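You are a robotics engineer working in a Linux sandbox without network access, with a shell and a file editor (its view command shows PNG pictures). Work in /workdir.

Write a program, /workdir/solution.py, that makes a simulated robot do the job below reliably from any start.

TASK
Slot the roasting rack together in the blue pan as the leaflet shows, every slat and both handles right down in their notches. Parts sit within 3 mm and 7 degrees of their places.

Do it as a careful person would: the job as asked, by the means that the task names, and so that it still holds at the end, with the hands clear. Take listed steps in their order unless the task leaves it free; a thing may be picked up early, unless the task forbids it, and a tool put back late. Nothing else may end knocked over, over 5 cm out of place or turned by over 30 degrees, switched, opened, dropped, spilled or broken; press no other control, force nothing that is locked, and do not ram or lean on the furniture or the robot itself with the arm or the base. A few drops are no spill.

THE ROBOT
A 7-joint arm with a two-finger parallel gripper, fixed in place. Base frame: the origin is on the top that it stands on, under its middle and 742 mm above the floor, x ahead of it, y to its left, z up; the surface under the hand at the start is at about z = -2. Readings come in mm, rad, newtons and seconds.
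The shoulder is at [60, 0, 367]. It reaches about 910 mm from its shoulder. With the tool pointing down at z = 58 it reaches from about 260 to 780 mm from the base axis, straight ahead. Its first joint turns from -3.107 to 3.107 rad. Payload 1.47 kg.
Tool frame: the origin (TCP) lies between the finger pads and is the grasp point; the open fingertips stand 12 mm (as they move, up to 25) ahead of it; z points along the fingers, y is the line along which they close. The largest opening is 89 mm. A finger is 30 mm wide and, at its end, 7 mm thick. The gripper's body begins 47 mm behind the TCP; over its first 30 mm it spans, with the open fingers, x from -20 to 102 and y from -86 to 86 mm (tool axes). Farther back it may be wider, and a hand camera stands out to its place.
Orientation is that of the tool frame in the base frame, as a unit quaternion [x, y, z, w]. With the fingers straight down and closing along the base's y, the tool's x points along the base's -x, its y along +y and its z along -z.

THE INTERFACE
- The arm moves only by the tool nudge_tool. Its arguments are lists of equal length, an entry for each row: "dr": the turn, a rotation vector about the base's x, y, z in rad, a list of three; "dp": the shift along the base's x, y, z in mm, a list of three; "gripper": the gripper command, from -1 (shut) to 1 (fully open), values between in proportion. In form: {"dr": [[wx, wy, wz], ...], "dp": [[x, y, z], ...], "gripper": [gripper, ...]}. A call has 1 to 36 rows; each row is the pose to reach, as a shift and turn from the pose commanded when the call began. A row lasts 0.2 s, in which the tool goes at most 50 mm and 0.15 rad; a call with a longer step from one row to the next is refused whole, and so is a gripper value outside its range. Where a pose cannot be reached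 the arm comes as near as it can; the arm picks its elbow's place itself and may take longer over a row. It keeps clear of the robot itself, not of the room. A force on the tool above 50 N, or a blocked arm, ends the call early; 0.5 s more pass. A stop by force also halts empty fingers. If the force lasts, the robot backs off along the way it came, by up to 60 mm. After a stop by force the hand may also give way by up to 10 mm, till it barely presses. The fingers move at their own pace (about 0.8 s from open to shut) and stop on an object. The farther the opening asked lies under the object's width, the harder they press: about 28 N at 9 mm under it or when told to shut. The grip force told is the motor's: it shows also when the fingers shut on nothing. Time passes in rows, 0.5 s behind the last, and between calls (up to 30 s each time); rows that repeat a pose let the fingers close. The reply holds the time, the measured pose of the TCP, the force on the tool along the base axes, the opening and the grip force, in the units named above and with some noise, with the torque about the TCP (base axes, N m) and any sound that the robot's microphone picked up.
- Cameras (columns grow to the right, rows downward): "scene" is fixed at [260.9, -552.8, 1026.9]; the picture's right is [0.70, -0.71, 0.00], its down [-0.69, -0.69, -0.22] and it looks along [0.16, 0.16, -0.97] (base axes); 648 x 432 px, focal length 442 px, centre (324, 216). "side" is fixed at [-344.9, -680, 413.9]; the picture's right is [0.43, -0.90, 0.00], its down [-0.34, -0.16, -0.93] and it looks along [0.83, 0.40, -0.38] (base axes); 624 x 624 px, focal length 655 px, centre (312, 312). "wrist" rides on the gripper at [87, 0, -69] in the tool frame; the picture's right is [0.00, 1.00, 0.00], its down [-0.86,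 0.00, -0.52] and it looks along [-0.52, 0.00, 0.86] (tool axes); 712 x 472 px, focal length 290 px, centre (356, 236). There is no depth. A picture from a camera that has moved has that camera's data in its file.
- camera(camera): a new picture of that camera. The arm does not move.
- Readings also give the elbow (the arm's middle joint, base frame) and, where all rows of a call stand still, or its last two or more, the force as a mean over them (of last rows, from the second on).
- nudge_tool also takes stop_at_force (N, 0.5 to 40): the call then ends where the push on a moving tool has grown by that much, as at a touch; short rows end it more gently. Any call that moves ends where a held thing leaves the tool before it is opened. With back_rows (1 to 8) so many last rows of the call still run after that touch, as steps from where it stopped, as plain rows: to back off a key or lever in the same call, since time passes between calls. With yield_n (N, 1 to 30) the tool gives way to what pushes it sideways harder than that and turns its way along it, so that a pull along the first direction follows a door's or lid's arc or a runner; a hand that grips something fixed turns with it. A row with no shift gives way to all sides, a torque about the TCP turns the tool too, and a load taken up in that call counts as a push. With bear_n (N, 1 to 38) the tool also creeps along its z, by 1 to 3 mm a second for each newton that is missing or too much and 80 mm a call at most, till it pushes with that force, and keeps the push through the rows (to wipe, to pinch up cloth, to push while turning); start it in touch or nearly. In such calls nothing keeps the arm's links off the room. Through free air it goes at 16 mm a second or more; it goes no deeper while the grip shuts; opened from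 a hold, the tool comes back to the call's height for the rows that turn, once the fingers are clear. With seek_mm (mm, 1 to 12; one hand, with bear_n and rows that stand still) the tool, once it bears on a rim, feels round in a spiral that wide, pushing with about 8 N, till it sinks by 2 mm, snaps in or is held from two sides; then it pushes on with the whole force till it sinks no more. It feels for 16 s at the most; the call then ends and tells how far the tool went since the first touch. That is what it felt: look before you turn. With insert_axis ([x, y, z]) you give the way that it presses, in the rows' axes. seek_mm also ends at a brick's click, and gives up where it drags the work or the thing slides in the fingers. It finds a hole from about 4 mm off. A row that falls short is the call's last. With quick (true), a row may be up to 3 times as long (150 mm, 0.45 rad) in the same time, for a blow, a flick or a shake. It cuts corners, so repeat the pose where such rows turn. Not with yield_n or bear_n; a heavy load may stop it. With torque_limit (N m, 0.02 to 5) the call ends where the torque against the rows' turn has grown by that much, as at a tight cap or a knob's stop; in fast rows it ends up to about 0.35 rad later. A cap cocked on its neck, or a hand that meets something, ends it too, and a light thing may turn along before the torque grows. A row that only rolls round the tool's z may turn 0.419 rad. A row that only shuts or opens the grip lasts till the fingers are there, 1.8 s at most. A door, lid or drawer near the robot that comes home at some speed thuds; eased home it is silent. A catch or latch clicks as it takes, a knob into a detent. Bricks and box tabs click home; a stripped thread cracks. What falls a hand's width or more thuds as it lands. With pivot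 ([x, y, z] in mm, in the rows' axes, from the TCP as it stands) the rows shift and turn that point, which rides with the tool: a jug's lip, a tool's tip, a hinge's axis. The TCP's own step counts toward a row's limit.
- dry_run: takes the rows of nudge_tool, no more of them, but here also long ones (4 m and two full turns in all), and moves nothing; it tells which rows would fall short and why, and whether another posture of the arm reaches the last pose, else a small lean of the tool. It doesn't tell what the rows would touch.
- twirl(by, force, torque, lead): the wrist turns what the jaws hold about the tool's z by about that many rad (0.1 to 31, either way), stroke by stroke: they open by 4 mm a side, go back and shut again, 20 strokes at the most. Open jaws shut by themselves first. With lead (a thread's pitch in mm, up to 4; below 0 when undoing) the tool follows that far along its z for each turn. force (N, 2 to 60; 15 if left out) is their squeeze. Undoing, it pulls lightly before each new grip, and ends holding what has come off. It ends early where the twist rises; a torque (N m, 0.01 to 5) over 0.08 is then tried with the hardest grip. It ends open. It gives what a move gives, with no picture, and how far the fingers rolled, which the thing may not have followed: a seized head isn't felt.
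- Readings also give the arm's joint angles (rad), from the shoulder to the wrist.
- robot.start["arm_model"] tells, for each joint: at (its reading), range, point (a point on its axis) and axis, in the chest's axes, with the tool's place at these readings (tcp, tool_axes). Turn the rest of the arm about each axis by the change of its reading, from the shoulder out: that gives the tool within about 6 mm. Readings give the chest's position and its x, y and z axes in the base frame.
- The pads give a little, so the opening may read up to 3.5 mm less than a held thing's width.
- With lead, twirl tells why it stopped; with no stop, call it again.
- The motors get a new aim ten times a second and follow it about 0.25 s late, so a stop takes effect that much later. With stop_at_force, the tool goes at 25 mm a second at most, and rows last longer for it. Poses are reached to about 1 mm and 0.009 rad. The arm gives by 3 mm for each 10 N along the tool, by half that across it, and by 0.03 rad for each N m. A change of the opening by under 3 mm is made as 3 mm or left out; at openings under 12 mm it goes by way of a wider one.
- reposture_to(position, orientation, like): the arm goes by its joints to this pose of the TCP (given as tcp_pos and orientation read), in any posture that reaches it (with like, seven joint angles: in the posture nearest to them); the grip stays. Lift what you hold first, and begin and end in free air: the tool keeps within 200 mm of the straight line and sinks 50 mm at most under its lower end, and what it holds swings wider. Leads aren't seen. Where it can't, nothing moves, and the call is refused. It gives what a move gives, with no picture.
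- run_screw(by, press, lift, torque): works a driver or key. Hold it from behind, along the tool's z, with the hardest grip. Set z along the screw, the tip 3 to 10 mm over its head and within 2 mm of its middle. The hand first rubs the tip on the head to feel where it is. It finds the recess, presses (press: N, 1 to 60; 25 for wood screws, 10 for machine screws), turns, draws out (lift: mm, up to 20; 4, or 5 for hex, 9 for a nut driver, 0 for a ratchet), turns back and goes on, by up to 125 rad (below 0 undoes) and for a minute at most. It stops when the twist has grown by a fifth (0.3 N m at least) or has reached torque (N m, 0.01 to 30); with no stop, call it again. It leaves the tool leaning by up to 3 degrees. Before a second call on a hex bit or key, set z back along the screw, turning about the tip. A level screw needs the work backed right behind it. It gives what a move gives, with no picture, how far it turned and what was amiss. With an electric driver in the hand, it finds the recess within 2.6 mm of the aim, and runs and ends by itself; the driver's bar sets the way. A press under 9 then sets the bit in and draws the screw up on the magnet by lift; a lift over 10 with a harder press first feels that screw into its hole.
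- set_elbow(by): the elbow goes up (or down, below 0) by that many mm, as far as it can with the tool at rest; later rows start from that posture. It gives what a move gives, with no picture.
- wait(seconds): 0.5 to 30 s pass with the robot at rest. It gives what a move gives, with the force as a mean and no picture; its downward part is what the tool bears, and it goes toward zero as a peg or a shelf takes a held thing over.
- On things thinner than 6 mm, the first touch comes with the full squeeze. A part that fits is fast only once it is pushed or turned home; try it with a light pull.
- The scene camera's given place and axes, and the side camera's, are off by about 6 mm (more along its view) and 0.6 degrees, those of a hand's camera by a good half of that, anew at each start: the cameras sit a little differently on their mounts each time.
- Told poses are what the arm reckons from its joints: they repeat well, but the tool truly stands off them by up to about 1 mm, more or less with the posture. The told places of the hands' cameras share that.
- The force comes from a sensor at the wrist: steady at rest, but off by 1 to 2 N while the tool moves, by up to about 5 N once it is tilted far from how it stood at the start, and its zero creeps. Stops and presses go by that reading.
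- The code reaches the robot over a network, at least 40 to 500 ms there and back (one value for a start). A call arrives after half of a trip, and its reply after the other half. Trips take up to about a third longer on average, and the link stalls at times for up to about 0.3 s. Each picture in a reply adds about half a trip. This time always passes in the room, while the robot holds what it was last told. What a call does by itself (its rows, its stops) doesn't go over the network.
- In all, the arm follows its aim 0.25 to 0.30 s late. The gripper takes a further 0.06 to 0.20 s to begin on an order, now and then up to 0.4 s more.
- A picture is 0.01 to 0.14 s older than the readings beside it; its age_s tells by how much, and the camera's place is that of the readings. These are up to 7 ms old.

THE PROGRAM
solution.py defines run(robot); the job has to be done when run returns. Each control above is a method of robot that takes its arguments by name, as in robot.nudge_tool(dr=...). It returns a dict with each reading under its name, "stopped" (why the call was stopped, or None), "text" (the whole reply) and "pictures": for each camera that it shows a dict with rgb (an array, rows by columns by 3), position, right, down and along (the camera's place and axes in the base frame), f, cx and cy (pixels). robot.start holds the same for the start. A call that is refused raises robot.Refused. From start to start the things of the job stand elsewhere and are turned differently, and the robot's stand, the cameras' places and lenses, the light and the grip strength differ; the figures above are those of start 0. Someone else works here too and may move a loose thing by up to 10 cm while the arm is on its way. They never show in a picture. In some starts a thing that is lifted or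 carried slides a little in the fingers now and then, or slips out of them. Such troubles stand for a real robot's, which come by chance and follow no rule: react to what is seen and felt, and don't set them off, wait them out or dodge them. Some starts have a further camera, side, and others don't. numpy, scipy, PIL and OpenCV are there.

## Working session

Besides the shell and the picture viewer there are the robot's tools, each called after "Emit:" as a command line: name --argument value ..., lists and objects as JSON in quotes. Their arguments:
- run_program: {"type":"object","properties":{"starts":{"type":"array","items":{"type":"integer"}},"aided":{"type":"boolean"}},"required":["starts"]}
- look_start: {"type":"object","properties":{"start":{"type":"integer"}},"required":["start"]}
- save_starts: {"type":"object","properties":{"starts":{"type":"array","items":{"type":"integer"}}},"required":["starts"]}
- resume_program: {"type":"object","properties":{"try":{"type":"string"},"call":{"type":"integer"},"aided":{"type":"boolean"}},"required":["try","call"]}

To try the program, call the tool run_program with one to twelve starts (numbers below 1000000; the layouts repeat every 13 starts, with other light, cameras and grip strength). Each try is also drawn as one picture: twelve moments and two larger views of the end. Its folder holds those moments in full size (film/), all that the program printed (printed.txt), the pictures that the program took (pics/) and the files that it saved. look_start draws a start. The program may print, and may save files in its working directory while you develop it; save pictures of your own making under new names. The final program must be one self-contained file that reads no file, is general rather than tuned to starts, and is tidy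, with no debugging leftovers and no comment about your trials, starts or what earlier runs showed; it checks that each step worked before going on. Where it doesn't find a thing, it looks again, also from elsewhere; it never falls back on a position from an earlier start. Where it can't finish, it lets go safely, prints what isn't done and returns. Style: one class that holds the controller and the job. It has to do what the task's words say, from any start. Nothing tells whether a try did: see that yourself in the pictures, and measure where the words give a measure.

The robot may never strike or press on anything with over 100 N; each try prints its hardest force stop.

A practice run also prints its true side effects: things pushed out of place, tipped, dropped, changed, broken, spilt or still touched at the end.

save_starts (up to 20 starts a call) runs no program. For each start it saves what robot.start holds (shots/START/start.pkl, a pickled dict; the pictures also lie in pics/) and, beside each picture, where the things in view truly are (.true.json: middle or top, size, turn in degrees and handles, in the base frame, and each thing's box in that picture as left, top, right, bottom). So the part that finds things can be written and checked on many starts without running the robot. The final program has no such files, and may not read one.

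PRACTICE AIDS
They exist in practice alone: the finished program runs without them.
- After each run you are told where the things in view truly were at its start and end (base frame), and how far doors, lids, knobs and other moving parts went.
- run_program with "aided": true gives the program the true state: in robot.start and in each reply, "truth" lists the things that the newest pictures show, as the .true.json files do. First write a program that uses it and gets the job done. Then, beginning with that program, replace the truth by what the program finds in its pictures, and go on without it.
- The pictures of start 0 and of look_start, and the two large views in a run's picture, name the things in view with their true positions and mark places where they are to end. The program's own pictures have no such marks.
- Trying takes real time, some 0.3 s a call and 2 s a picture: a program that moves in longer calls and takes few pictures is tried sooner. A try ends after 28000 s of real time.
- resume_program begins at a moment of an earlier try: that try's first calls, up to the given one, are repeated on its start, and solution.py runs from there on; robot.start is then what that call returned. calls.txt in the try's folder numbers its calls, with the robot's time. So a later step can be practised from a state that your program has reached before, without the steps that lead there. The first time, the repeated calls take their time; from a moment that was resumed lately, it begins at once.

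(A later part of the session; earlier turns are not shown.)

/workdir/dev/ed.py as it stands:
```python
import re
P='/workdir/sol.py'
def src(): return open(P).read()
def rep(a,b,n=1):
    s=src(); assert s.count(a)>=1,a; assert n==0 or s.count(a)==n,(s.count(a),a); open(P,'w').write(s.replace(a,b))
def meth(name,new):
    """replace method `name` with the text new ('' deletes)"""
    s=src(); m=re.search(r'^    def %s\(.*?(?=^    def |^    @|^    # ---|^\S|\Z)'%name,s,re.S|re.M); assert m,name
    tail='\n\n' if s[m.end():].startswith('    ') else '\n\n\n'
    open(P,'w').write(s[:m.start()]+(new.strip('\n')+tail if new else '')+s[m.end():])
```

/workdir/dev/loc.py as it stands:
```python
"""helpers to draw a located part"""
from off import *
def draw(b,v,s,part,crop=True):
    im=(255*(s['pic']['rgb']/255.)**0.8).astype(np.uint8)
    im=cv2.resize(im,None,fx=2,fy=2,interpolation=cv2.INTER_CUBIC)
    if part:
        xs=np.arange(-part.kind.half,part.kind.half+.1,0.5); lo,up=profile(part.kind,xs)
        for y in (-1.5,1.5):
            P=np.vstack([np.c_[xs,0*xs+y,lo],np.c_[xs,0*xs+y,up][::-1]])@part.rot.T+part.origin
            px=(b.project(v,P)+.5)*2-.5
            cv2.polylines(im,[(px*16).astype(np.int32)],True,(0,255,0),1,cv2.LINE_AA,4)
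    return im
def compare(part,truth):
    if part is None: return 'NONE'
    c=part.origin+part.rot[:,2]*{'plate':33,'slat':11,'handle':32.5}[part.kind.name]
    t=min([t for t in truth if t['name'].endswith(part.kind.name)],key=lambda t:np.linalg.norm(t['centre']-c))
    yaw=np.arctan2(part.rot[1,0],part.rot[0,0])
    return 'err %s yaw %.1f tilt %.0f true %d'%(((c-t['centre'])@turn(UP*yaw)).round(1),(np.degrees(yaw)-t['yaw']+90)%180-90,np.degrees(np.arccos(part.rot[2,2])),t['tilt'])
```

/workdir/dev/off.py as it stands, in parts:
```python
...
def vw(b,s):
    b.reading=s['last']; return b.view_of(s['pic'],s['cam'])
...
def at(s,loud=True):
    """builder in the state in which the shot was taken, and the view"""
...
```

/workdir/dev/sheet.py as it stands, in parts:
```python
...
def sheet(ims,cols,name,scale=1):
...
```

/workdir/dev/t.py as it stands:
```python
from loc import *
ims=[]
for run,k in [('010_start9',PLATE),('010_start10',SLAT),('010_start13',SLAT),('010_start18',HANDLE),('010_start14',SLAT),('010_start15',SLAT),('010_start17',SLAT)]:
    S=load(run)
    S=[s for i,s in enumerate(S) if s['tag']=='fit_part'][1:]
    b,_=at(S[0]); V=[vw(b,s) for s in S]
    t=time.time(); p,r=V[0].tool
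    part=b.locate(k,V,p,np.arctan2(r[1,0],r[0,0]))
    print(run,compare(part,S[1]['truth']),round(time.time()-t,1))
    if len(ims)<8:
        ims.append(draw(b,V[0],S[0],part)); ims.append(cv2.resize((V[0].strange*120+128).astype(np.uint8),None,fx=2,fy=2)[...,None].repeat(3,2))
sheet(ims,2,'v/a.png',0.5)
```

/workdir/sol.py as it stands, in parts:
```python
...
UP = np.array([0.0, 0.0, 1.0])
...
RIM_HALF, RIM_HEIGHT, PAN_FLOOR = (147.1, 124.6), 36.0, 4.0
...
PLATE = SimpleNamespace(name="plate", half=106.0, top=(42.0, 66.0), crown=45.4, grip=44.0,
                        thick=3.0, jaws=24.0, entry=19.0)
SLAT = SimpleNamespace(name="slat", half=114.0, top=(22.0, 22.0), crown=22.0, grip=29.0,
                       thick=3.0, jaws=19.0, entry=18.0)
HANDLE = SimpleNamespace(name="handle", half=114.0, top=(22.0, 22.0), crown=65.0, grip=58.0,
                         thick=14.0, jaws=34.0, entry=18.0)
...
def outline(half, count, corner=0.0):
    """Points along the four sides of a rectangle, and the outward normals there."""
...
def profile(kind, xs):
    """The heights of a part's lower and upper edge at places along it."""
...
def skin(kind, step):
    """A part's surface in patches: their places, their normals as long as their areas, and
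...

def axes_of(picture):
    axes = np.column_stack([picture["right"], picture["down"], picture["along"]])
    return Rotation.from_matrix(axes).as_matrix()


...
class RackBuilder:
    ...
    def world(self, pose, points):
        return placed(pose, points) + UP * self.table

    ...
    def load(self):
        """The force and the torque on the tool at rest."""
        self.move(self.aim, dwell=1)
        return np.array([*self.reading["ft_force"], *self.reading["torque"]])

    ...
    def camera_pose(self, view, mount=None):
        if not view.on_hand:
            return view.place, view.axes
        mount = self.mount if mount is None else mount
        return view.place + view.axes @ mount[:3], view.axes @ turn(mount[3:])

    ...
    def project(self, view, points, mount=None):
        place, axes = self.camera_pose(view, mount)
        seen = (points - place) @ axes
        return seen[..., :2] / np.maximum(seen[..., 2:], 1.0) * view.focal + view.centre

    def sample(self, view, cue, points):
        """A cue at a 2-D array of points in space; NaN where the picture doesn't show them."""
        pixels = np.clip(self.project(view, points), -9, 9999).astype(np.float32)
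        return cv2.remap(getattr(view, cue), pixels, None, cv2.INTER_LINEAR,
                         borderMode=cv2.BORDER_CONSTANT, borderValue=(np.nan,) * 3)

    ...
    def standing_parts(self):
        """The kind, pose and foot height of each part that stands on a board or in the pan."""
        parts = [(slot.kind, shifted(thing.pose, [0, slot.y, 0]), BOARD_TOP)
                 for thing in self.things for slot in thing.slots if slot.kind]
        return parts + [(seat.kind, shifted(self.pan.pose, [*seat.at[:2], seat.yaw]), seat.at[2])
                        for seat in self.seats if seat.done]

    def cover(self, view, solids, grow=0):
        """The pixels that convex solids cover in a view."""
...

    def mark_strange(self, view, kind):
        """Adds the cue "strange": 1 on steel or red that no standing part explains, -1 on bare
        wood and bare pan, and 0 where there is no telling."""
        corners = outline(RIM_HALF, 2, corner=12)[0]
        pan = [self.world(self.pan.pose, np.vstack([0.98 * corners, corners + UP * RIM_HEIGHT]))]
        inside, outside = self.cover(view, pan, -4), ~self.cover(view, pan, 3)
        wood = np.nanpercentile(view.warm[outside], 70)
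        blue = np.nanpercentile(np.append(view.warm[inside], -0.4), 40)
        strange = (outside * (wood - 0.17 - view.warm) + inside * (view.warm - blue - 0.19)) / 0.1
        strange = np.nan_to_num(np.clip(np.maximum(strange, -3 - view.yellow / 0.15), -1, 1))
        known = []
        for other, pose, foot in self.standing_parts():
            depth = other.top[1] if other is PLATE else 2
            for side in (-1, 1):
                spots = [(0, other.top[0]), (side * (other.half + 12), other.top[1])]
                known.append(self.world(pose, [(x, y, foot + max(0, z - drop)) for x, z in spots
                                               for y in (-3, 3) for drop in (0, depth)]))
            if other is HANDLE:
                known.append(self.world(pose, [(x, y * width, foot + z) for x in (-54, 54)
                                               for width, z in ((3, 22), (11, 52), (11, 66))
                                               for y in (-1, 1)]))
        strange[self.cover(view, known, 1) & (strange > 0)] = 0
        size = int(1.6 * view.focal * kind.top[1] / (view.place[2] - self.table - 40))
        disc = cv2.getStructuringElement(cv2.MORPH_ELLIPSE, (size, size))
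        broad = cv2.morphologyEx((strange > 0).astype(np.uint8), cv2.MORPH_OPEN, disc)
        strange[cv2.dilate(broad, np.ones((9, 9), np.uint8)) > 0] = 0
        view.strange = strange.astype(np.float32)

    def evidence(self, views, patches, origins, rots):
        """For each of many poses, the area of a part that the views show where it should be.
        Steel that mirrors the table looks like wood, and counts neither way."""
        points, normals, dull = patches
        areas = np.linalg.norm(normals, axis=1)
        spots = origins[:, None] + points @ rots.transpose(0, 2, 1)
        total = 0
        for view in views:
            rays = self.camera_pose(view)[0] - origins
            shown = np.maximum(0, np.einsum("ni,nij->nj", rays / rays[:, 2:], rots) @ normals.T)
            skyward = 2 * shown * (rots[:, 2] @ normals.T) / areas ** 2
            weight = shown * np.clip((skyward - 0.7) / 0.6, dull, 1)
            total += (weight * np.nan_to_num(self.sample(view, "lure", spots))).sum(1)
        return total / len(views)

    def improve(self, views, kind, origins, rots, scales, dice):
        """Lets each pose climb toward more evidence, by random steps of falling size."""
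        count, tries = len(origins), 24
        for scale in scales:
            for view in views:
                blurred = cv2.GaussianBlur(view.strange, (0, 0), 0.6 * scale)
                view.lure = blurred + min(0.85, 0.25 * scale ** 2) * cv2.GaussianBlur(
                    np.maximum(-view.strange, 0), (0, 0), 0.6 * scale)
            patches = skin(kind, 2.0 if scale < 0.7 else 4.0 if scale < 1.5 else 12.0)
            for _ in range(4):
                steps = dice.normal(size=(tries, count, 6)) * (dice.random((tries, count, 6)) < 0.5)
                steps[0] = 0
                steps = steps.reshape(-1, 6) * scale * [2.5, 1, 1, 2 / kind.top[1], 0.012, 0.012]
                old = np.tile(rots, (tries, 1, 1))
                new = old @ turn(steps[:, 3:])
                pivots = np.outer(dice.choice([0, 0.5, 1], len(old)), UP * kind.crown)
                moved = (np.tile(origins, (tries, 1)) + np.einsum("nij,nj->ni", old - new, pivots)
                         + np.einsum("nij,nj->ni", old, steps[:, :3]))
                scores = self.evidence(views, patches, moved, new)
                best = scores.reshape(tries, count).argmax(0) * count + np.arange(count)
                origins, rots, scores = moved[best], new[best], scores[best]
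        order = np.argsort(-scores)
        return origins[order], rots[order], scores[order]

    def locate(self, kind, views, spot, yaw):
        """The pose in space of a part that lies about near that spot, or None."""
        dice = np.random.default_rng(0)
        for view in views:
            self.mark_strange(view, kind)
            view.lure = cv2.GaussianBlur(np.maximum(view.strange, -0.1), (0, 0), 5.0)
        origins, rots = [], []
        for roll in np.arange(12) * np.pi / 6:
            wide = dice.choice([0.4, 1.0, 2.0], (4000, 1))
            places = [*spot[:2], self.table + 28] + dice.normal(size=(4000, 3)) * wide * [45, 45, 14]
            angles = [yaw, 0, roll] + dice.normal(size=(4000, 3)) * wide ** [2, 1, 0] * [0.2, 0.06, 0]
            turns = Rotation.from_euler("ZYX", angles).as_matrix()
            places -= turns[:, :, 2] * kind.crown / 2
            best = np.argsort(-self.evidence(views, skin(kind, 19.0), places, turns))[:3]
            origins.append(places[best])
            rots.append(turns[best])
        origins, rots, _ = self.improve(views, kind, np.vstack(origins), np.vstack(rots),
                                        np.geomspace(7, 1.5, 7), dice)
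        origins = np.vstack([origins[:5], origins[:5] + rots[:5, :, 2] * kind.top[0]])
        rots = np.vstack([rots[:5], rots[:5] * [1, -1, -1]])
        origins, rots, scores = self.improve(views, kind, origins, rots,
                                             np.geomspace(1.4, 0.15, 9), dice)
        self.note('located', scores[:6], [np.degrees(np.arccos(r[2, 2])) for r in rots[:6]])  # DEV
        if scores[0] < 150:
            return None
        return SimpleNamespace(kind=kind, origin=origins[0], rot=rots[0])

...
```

View /workdir/v/a.png

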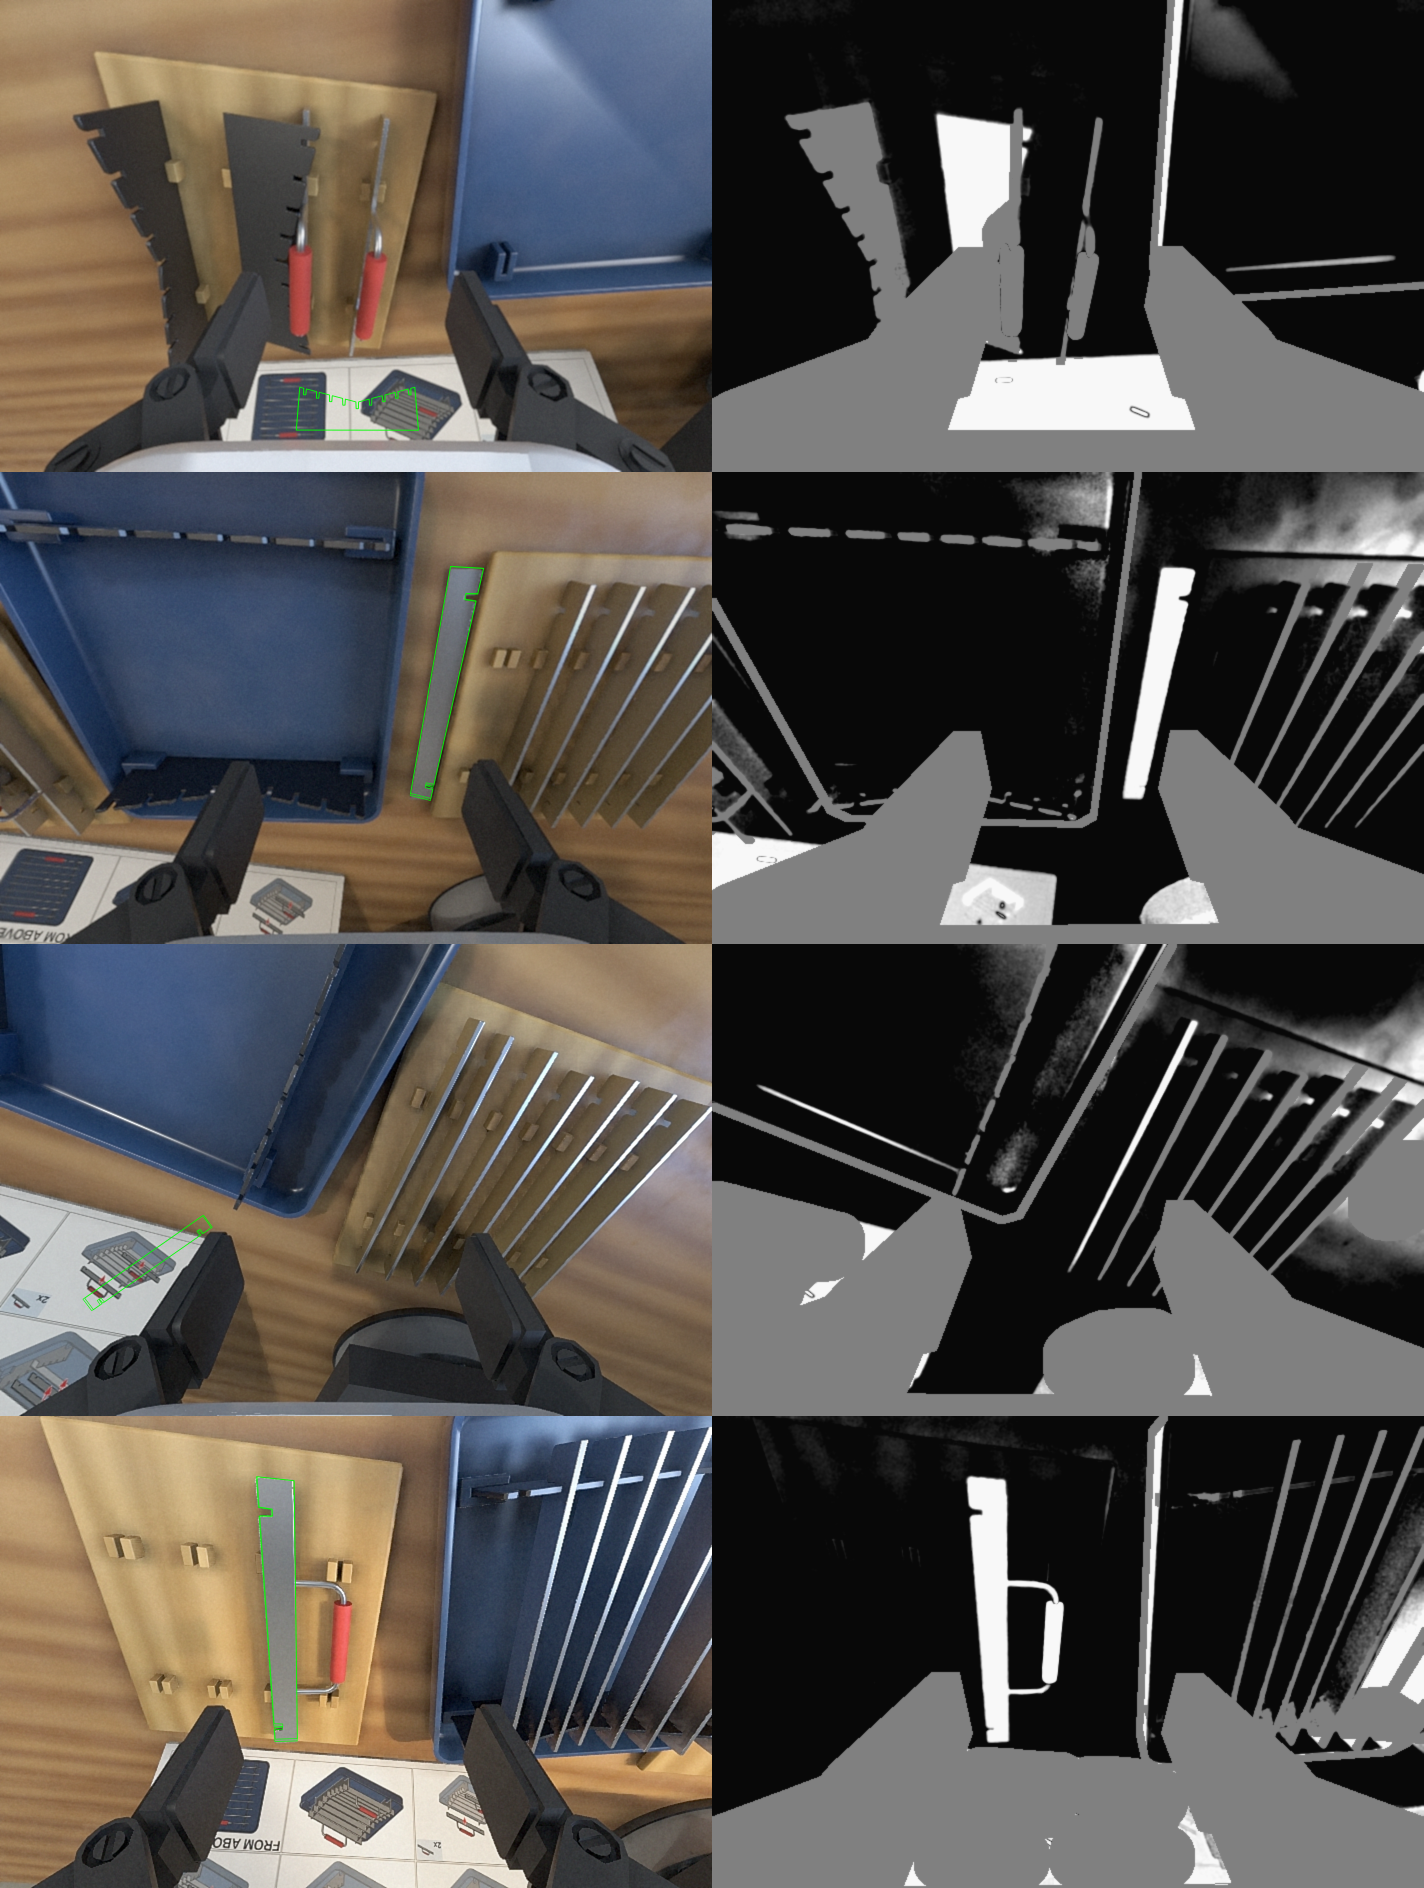

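```bash
cd /workdir && cat > dev/p.py <<'E'
from ed import *
meth('mark_strange','''
    def mark_strange(self, view, kind):
        """Adds the cue "strange": 1 on steel or red that no standing part explains, -1 on bare
        wood and bare pan, and 0 where there is no telling."""
        corners = outline(RIM_HALF, 2, corner=12)[0]
        pan = [self.world(self.pan.pose, np.vstack([0.98 * corners, corners + UP * RIM_HEIGHT]))]
        inside, outside = self.cover(view, pan, -4), ~self.cover(view, pan, 3)
        solids = []
        for other, pose, foot in self.standing_parts():
            depth = other.top[1] if other is PLATE else 2
            for side in (-1, 1):
                spots = [(0, other.top[0]), (side * (other.half + 12), other.top[1])]
                solids.append(self.world(pose, [(x, y, foot + max(0, z - drop)) for x, z in spots
                                                for y in (-3, 3) for drop in (0, depth)]))
            if other is HANDLE:
                solids.append(self.world(pose, [(x, y * width, foot + z) for x in (-54, 54)
                                                for width, z in ((3, 22), (11, 52), (11, 66))
                                                for y in (-1, 1)]))
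        known = self.cover(view, solids, 1)
        size = int(1.5 * view.focal * kind.top[1] / (view.place[2] - self.table - 40))
        disc = cv2.getStructuringElement(cv2.MORPH_ELLIPSE, (size, size))
        strange = np.zeros_like(view.warm)
        for region, tint in ((outside, view.warm), (inside, -view.warm)):
            ground = np.where(region & ~known, np.nan_to_num(cv2.blur(tint, (7, 7))), 0.3)
            ground = cv2.morphologyEx(ground.astype(np.float32), cv2.MORPH_CLOSE, disc)
            contrast = np.clip((0.45 * ground - tint) / 0.14, -1, 1)
            strange += region * np.nan_to_num(contrast) * np.clip((ground - 0.14) / 0.08, 0, 1)
        strange = np.fmax(strange, np.clip(-3 - view.yellow / 0.15, -1, 1))
        strange[known & (strange > 0)] = 0
        view.strange = strange
''')
rep('''        total = 0
        for view in views:
            rays =''','''        totals = []
        for view in views:
            rays =''')
rep('''            total += (weight * np.nan_to_num(self.sample(view, "lure", spots))).sum(1)
        return total / len(views)
''','''            totals.append((weight * np.nan_to_num(self.sample(view, "lure", spots))).sum(1))
        lowest = spots[..., 2].min(1) - self.table
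        agreed = 300 * np.sinh(np.arcsinh(np.array(totals) / 300).mean(0))
        return agreed - 50 * np.abs(lowest - np.clip(lowest, -1, 70))
''')
E
python3 dev/p.py; rm -f v/*; sed -i 's/\[np.degrees(np.arccos(r\[2, 2\])) for r in rots\[:6\]\]/np.degrees(np.arccos(rots[:6, 2, 2])).round()/; s/.located., scores\[:6\],/"located", scores[:6].round(),/' sol.py; python3 dev/t.py
```

```text
    located [5374. 5374. 5370. 5366. 5337. 4798.] [90. 90. 90. 90. 91. 91.]
010_start9 err [ -6.2   4.1 -31.9] yaw 0.2 tilt 90 true 75 10.5
    located [3921. 3921. 3921. 3920. 3919. 3837.] [94. 97. 98. 98. 98. 88.]
010_start10 err [ 1.5 -1.   0.2] yaw -0.2 tilt 94 true 90 5.2
    located [554. 554. 542. 542. 539. 169.] [ 16.  18. 164. 164. 161.  24.]
010_start13 err [ 0.3 -3.8 -0.6] yaw 0.5 tilt 16 true 3 4.9
    located [4963. 4963. 4963. 4963. 4963. 2172.] [94. 95. 95. 95. 95. 80.]
010_start18 err [-1.7 -0.9 -2.4] yaw 1.1 tilt 94 true 98 6.6
    located [536. 531. 517. 487. 467. 454.] [179. 178. 177.  12. 170.  14.]
010_start14 err [12.5 -0.2 -1.1] yaw -0.5 tilt 179 true 0 4.8
    located [343. 343. 343. 343. 342. 322.] [  8.   9.   5.   5.   6. 180.]
010_start15 err [ 0.7  1.7 -0.3] yaw 0.0 tilt 8 true 0 5.1
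    located [489. 489. 489. 489. 489. 472.] [  0.   1.   1.   0.   1. 179.]
010_start17 err [-0.7 -0.3  0.1] yaw -0.0 tilt 0 true 0 5.3
```

View /workdir/v/a.png

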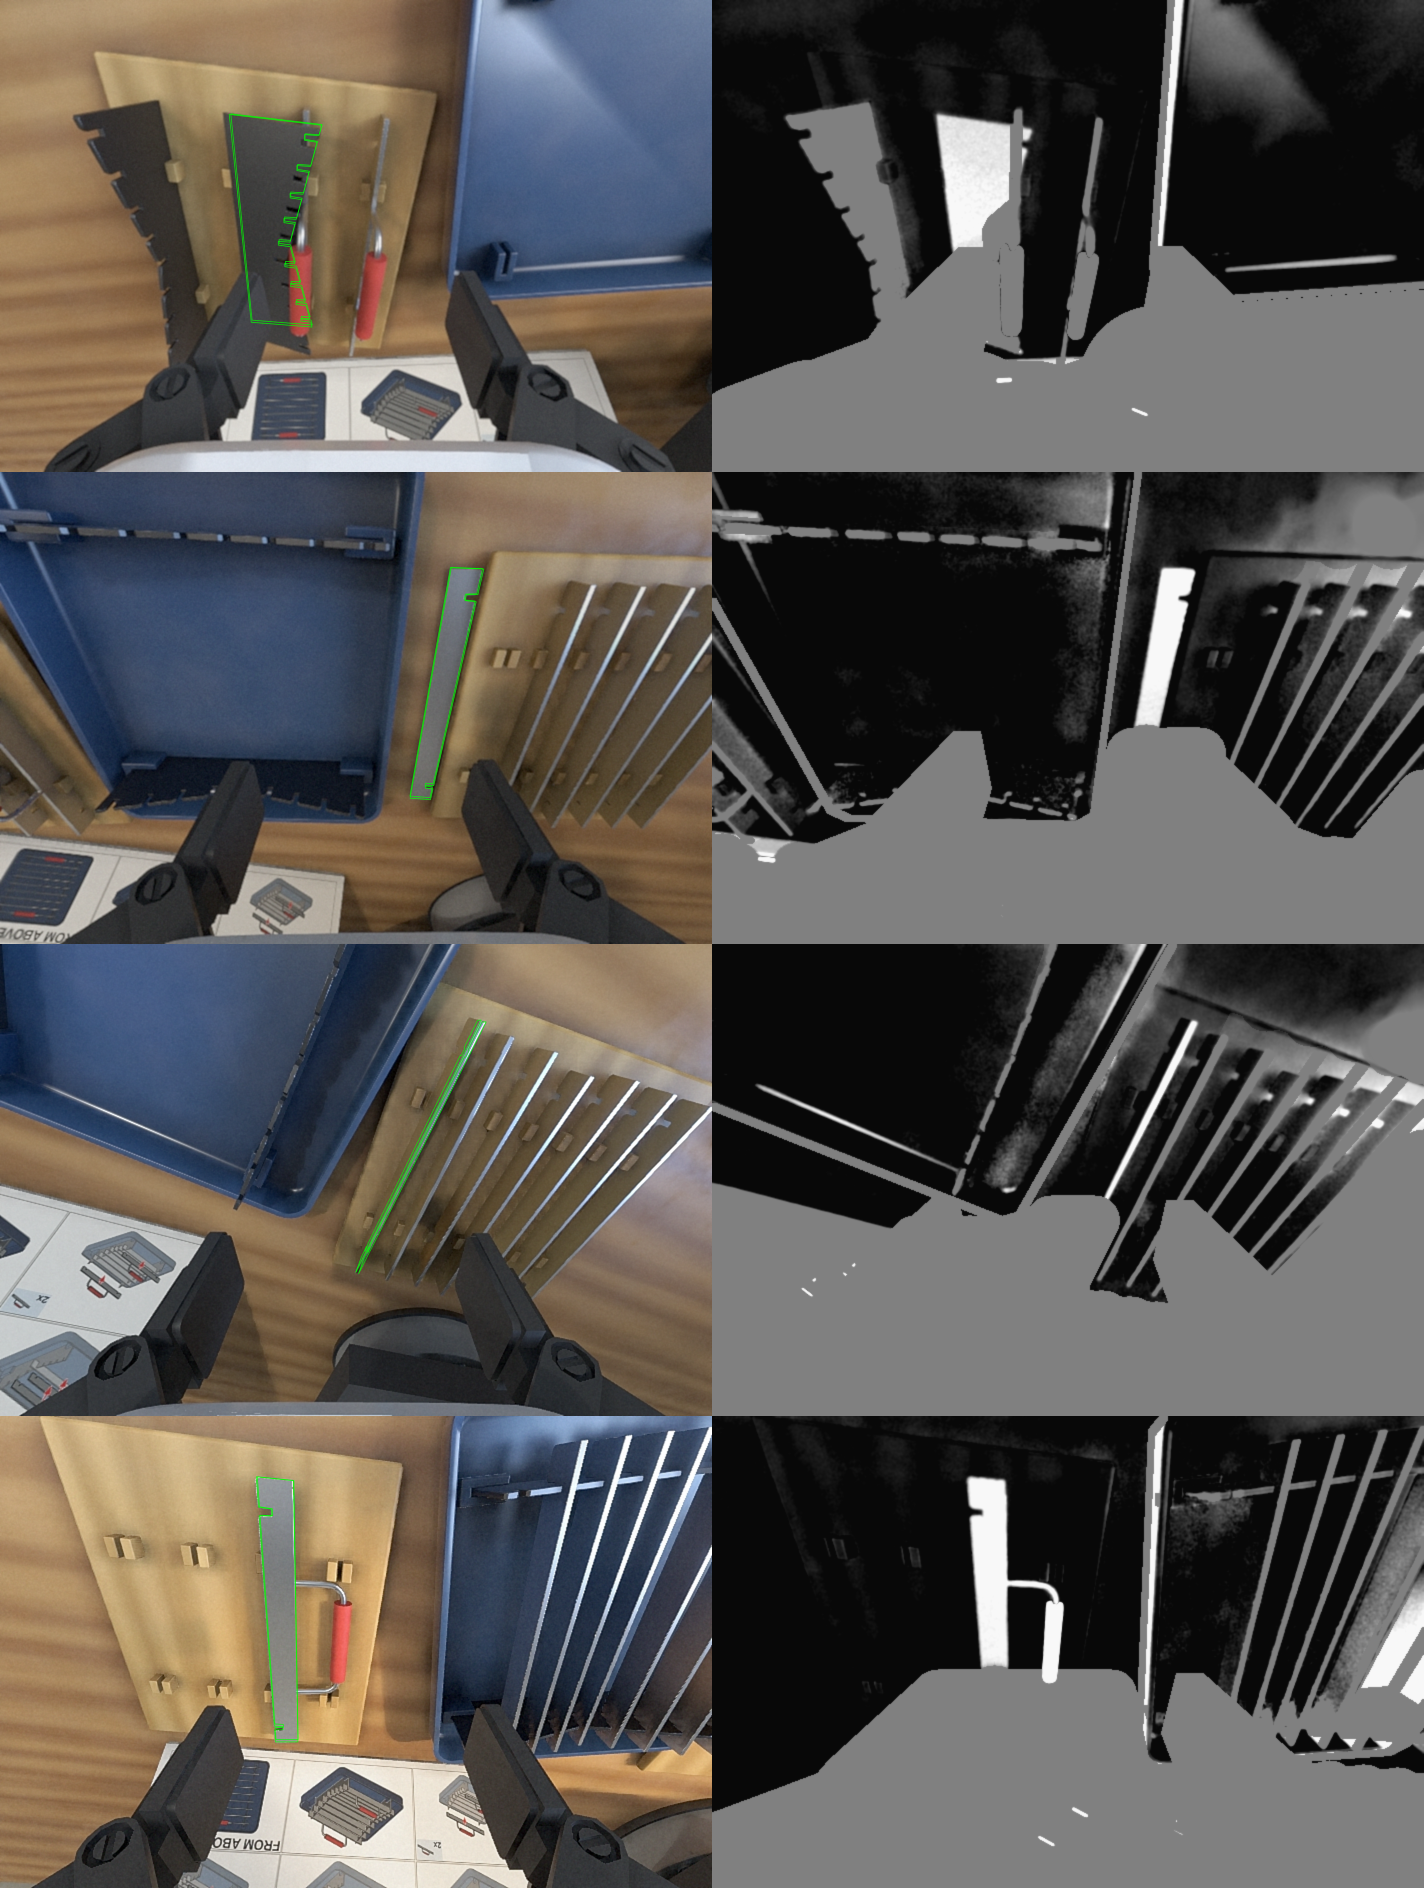

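```bash
cd /workdir && cat > dev/p.py <<'E'
from ed import *
rep('''np.where(region & ~known, np.nan_to_num(cv2.blur(tint, (7, 7))), 0.3)''','''np.where(region & ~known, cv2.blur(np.nan_to_num(tint), (7, 7)), 0.3)''')
rep('''            totals.append((weight * np.nan_to_num(self.sample(view, "lure", spots))).sum(1))
''','''            nearness = ((view.place[2] - self.table) / np.maximum(rays[:, 2], 100)) ** 2
            lure = np.nan_to_num(self.sample(view, "lure", spots))
            totals.append(nearness * (weight * lure).sum(1))
''')
rep('[0.98 * corners, corners','[corners, corners')
E
python3 dev/p.py; rm -f v/*; python3 dev/t.py
```

```text
    located [10515. 10514. 10513. 10301. 10294.  6861.] [121. 121. 121. 137. 139.  72.]
010_start9 err [ 4.3 -0.8 75.4] yaw 2.7 tilt 121 true 75 10.9
    located [4612. 4611. 4611. 4611. 4610. 4389.] [112. 113. 113. 114. 114.  93.]
010_start10 err [ 2.5 -0.   3.2] yaw -0.1 tilt 112 true 90 5.3
    located [805. 805. 797. 693. 693. 693.] [164. 164. 162.  20.  21.  21.]
010_start13 err [ 0.9 -3.6  0.5] yaw 0.5 tilt 164 true 3 5.0
    located [7267. 7267. 7267. 7264. 7255. 3514.] [104. 104. 104. 104. 104.  84.]
010_start18 err [-1.5 -1.3 -0.5] yaw 0.6 tilt 104 true 98 7.1
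    located [801. 788. 762. 678. 677. 677.] [177. 178. 176.   6.   5.   1.]
010_start14 err [ 6.  -0.2  4.2] yaw -0.5 tilt 177 true 0 5.0
    located [412. 412. 411. 411. 406. 369.] [180. 179. 179. 177. 177.  14.]
010_start15 err [ 0.8  0.2 -0.2] yaw 0.0 tilt 180 true 0 4.9
    located [632. 632. 632. 631. 631. 547.] [180. 179. 180. 179. 179.   0.]
010_start17 err [-0.9 -0.3  0.7] yaw -0.1 tilt 180 true 0 5.1
```

```bash
cd /workdir && cat > dev/p.py <<'E'
from ed import *
rep('''def axes_of(''','''def contour(kind, step):
    """Points all round a part's middle plane, and the outward normals there."""
    xs = np.linspace(-kind.half, kind.half, 2000)
    lower, upper = profile(kind, xs)
    x, z = np.r_[xs, xs[::-1], xs[0]], np.r_[lower, upper[::-1], lower[0]]
    run = np.r_[0, np.cumsum(np.hypot(np.diff(x), np.diff(z)))]
    stations = np.arange(0, run[-1], step)
    points = np.column_stack([np.interp(stations, run, values) for values in (x, 0 * x, z)])
    return points, np.cross([0, 1, 0], np.gradient(points, step, axis=0))


def axes_of(''')
rep('''        view.strange = strange
''','''        view.strange = strange

    @staticmethod
    def mark_edges(view):
        """Adds the cue "edges": strength times cosine and sine of twice the gradient's angle."""
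        shades = cv2.GaussianBlur(np.log(view.rgb + 20), (0, 0), 0.9)
        down, right = np.nan_to_num(np.gradient(shades, axis=(0, 1)))
        doubled = ((right + 1j * down) ** 2).sum(2)
        strength = np.sqrt(np.abs(doubled)) + 1e-6
        doubled /= strength * (cv2.GaussianBlur(strength, (0, 0), 2.5) + 0.04)
        view.edges = np.dstack([doubled.real, doubled.imag])
''')
meth('evidence','''
    def area_shown(self, view, patches, origins, rots):
        """For each of many poses, the area of a part that the view shows where it should be.
        Steel that mirrors the table looks like wood, and counts neither way."""
        points, normals, dull = patches
        rays = self.camera_pose(view)[0] - origins
        shown = np.maximum(0, np.einsum("ni,nij->nj", rays / rays[:, 2:], rots) @ normals.T)
        skyward = 2 * shown * (rots[:, 2] @ normals.T) / (normals ** 2).sum(1)
        cue = self.sample(view, "soft_strange", origins[:, None] + points @ rots.swapaxes(1, 2))
        return (shown * np.clip((skyward - 0.7) / 0.6, dull, 1) * np.nan_to_num(cue)).sum(1)

    def edges_shown(self, view, rim, origins, rots):
        """For each of many poses, how much of a part's outline the view shows as edges."""
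        points, normals = rim
        rays = np.einsum("ni,nij->nj", self.camera_pose(view)[0] - origins, rots)[:, None] - points
        rays /= np.linalg.norm(rays, axis=2, keepdims=True)
        facing = (rays * normals).sum(2)
        crease = np.clip(np.minimum(1.2 * facing, 8 * np.abs(rays[..., 1])), 0, 1) ** 2
        total = 0
        for side, weight in ((1.5, np.where(facing > 0, crease, 1)), (-1.5, facing > 0)):
            faces = origins + side * np.sign(rays[:, :1, 1]) * rots[:, :, 1]
            spots = faces[:, None] + points @ rots.swapaxes(1, 2)
            run = np.gradient(self.project(view, spots) @ [1, 1j], axis=1)
            cue = np.nan_to_num(self.sample(view, "soft_edges", spots)) @ [1, -1j]
            total -= (weight * (cue * (run / (np.abs(run) + 0.1)) ** 2).real).mean(1)
        return total

    def evidence(self, views, kind, origins, rots, scale):
        """How well all views agree with a part at each of many poses, judged at that scale."""
        step = 2.0 if scale < 0.5 else 4.0 if scale < 2.0 else 12.0
        patches, rim = skin(kind, max(step, 4.0)), contour(kind, step)
        totals = np.array([self.area_shown(view, patches, origins, rots) for view in views])
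        if scale < 3.0:
            totals += [100 * kind.top[0] * self.edges_shown(view, rim, origins, rots)
                       for view in views]
        lowest = origins[:, 2] + (rots[:, 2] @ rim[0].T).min(1) - self.table
        agreed = 300 * np.sinh(np.arcsinh(totals / 300).mean(0))
        return agreed - 50 * np.abs(lowest - np.clip(lowest, 0, 70))

    @staticmethod
    def soften(views, scale):
        for view in views:
            lenient = np.maximum(view.strange, -np.clip(1 - 0.25 * scale ** 2, 0.15, 1))
            view.soft_strange = cv2.GaussianBlur(lenient, (0, 0), 0.6 * scale)
            view.soft_edges = cv2.GaussianBlur(view.edges, (0, 0), 0.6 * scale)
''')
rep('''            for view in views:
                blurred = cv2.GaussianBlur(view.strange, (0, 0), 0.6 * scale)
                view.lure = blurred + min(0.85, 0.25 * scale ** 2) * cv2.GaussianBlur(
                    np.maximum(-view.strange, 0), (0, 0), 0.6 * scale)
            patches = skin(kind, 2.0 if scale < 0.7 else 4.0 if scale < 1.5 else 12.0)
''','''            self.soften(views, scale)
''')
rep('self.evidence(views, patches, moved, new)','self.evidence(views, kind, moved, new, scale)')
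rep('''            view.lure = cv2.GaussianBlur(np.maximum(view.strange, -0.1), (0, 0), 5.0)
''','''            self.mark_edges(view)
        self.soften(views, 8.0)
''')
rep('self.evidence(views, skin(kind, 19.0), places, turns)','self.evidence(views, kind, places, turns, 8.0)')
rep('''                                        np.geomspace(7, 1.5, 7), dice)
        origins = np.vstack([origins[:5], origins[:5] + rots[:5, :, 2] * kind.top[0]])
        rots = np.vstack([rots[:5], rots[:5] * [1, -1, -1]])
        origins, rots, scores = self.improve(views, kind, origins, rots,
                                             np.geomspace(1.4, 0.15, 9), dice)
''','''                                        (7, 5.5, 4, 3, 2.5), dice)
        origins, rots, _ = self.improve(views, kind, origins[:14], rots[:14], (2.5, 2, 1.5), dice)
        origins = np.vstack([origins[:3], origins[:3] + rots[:3, :, 2] * kind.top[0]])
        rots = np.vstack([rots[:3], rots[:3] * [1, -1, -1]])
        origins, rots, scores = self.improve(views, kind, origins, rots,
                                             np.geomspace(1.4, 0.15, 7), dice)
''')
E
python3 dev/p.py; rm -f v/*; python3 dev/t.py
```

```text
    located [6626. 6626. 6625. 5626. 5431. 5430.] [104. 104. 105.  93.  90.  90.]
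010_start9 err [ -3.3   0.5 -19.8] yaw 1.3 tilt 104 true 75 9.3
    located [7389. 7389. 7388. 7106. 7105. 7105.] [85. 85. 85. 95. 96. 96.]
010_start10 err [ 1.2 -0.6  0.8] yaw -0.1 tilt 85 true 90 4.6
    located [3254. 3253. 3192. 3191. 3037. 2976.] [  3.   3. 177. 177.  33. 147.]
010_start13 err [-0.1  0.   0.5] yaw 0.6 tilt 3 true 3 4.8
    located [8218. 8216. 8216. 5105. 5103. 5100.] [99. 99. 99. 82. 83. 84.]
010_start18 err [-1.1 -1.5  0.1] yaw 0.7 tilt 99 true 98 6.8
    located [3111. 3065. 3034. 3033. 2980. 2967.] [  1.   7.  10. 173. 170. 170.]
010_start14 err [3.5 0.3 5.1] yaw -0.5 tilt 1 true 0 4.3
    located [2840. 2840. 2836. 2789. 2789. 2787.] [  2.   2.   2. 178. 178. 178.]
010_start15 err [ 0.6 -0.4 -0.2] yaw 0.2 tilt 2 true 0 4.6
    located [3407. 3406. 3406. 3363. 3362. 3362.] [  2.   2.   2. 178. 178. 178.]
010_start17 err [-0.7  0.3  0.4] yaw -0.1 tilt 2 true 0 4.6
```

```bash
cd /workdir && cat > dev/t2.py <<'E'
from loc import *
ims=[]
for run,k in [('010_start9',PLATE),('010_start14',SLAT)]:
    S=load(run)
    S=[s for i,s in enumerate(S) if s['tag']=='fit_part'][1:]
    b,_=at(S[0]); V=[vw(b,s) for s in S]
    t=time.time(); p,r=V[0].tool
    part=b.locate(k,V,p,np.arctan2(r[1,0],r[0,0]))
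    print(run,compare(part,S[1]['truth']),round(time.time()-t,1))
    for v,s in zip(V,S): ims.append(draw(b,v,s,part)[:760,200:1200])
    for v,s in zip(V,S): ims.append(cv2.resize(np.dstack([v.strange*120+128,v.strange*120+128,np.clip(np.linalg.norm(v.edges,axis=2)*150,0,255)]).astype(np.uint8),None,fx=2,fy=2)[:760,200:1200])
sheet(ims,4,'v/a.png',0.42)
E
rm -f v/*; python3 dev/t2.py
```

```text
    located [6626. 6626. 6625. 5626. 5431. 5430.] [104. 104. 105.  93.  90.  90.]
010_start9 err [ -3.3   0.5 -19.8] yaw 1.3 tilt 104 true 75 10.4
    located [3111. 3065. 3034. 3033. 2980. 2967.] [  1.   7.  10. 173. 170. 170.]
010_start14 err [3.5 0.3 5.1] yaw -0.5 tilt 1 true 0 5.3
```

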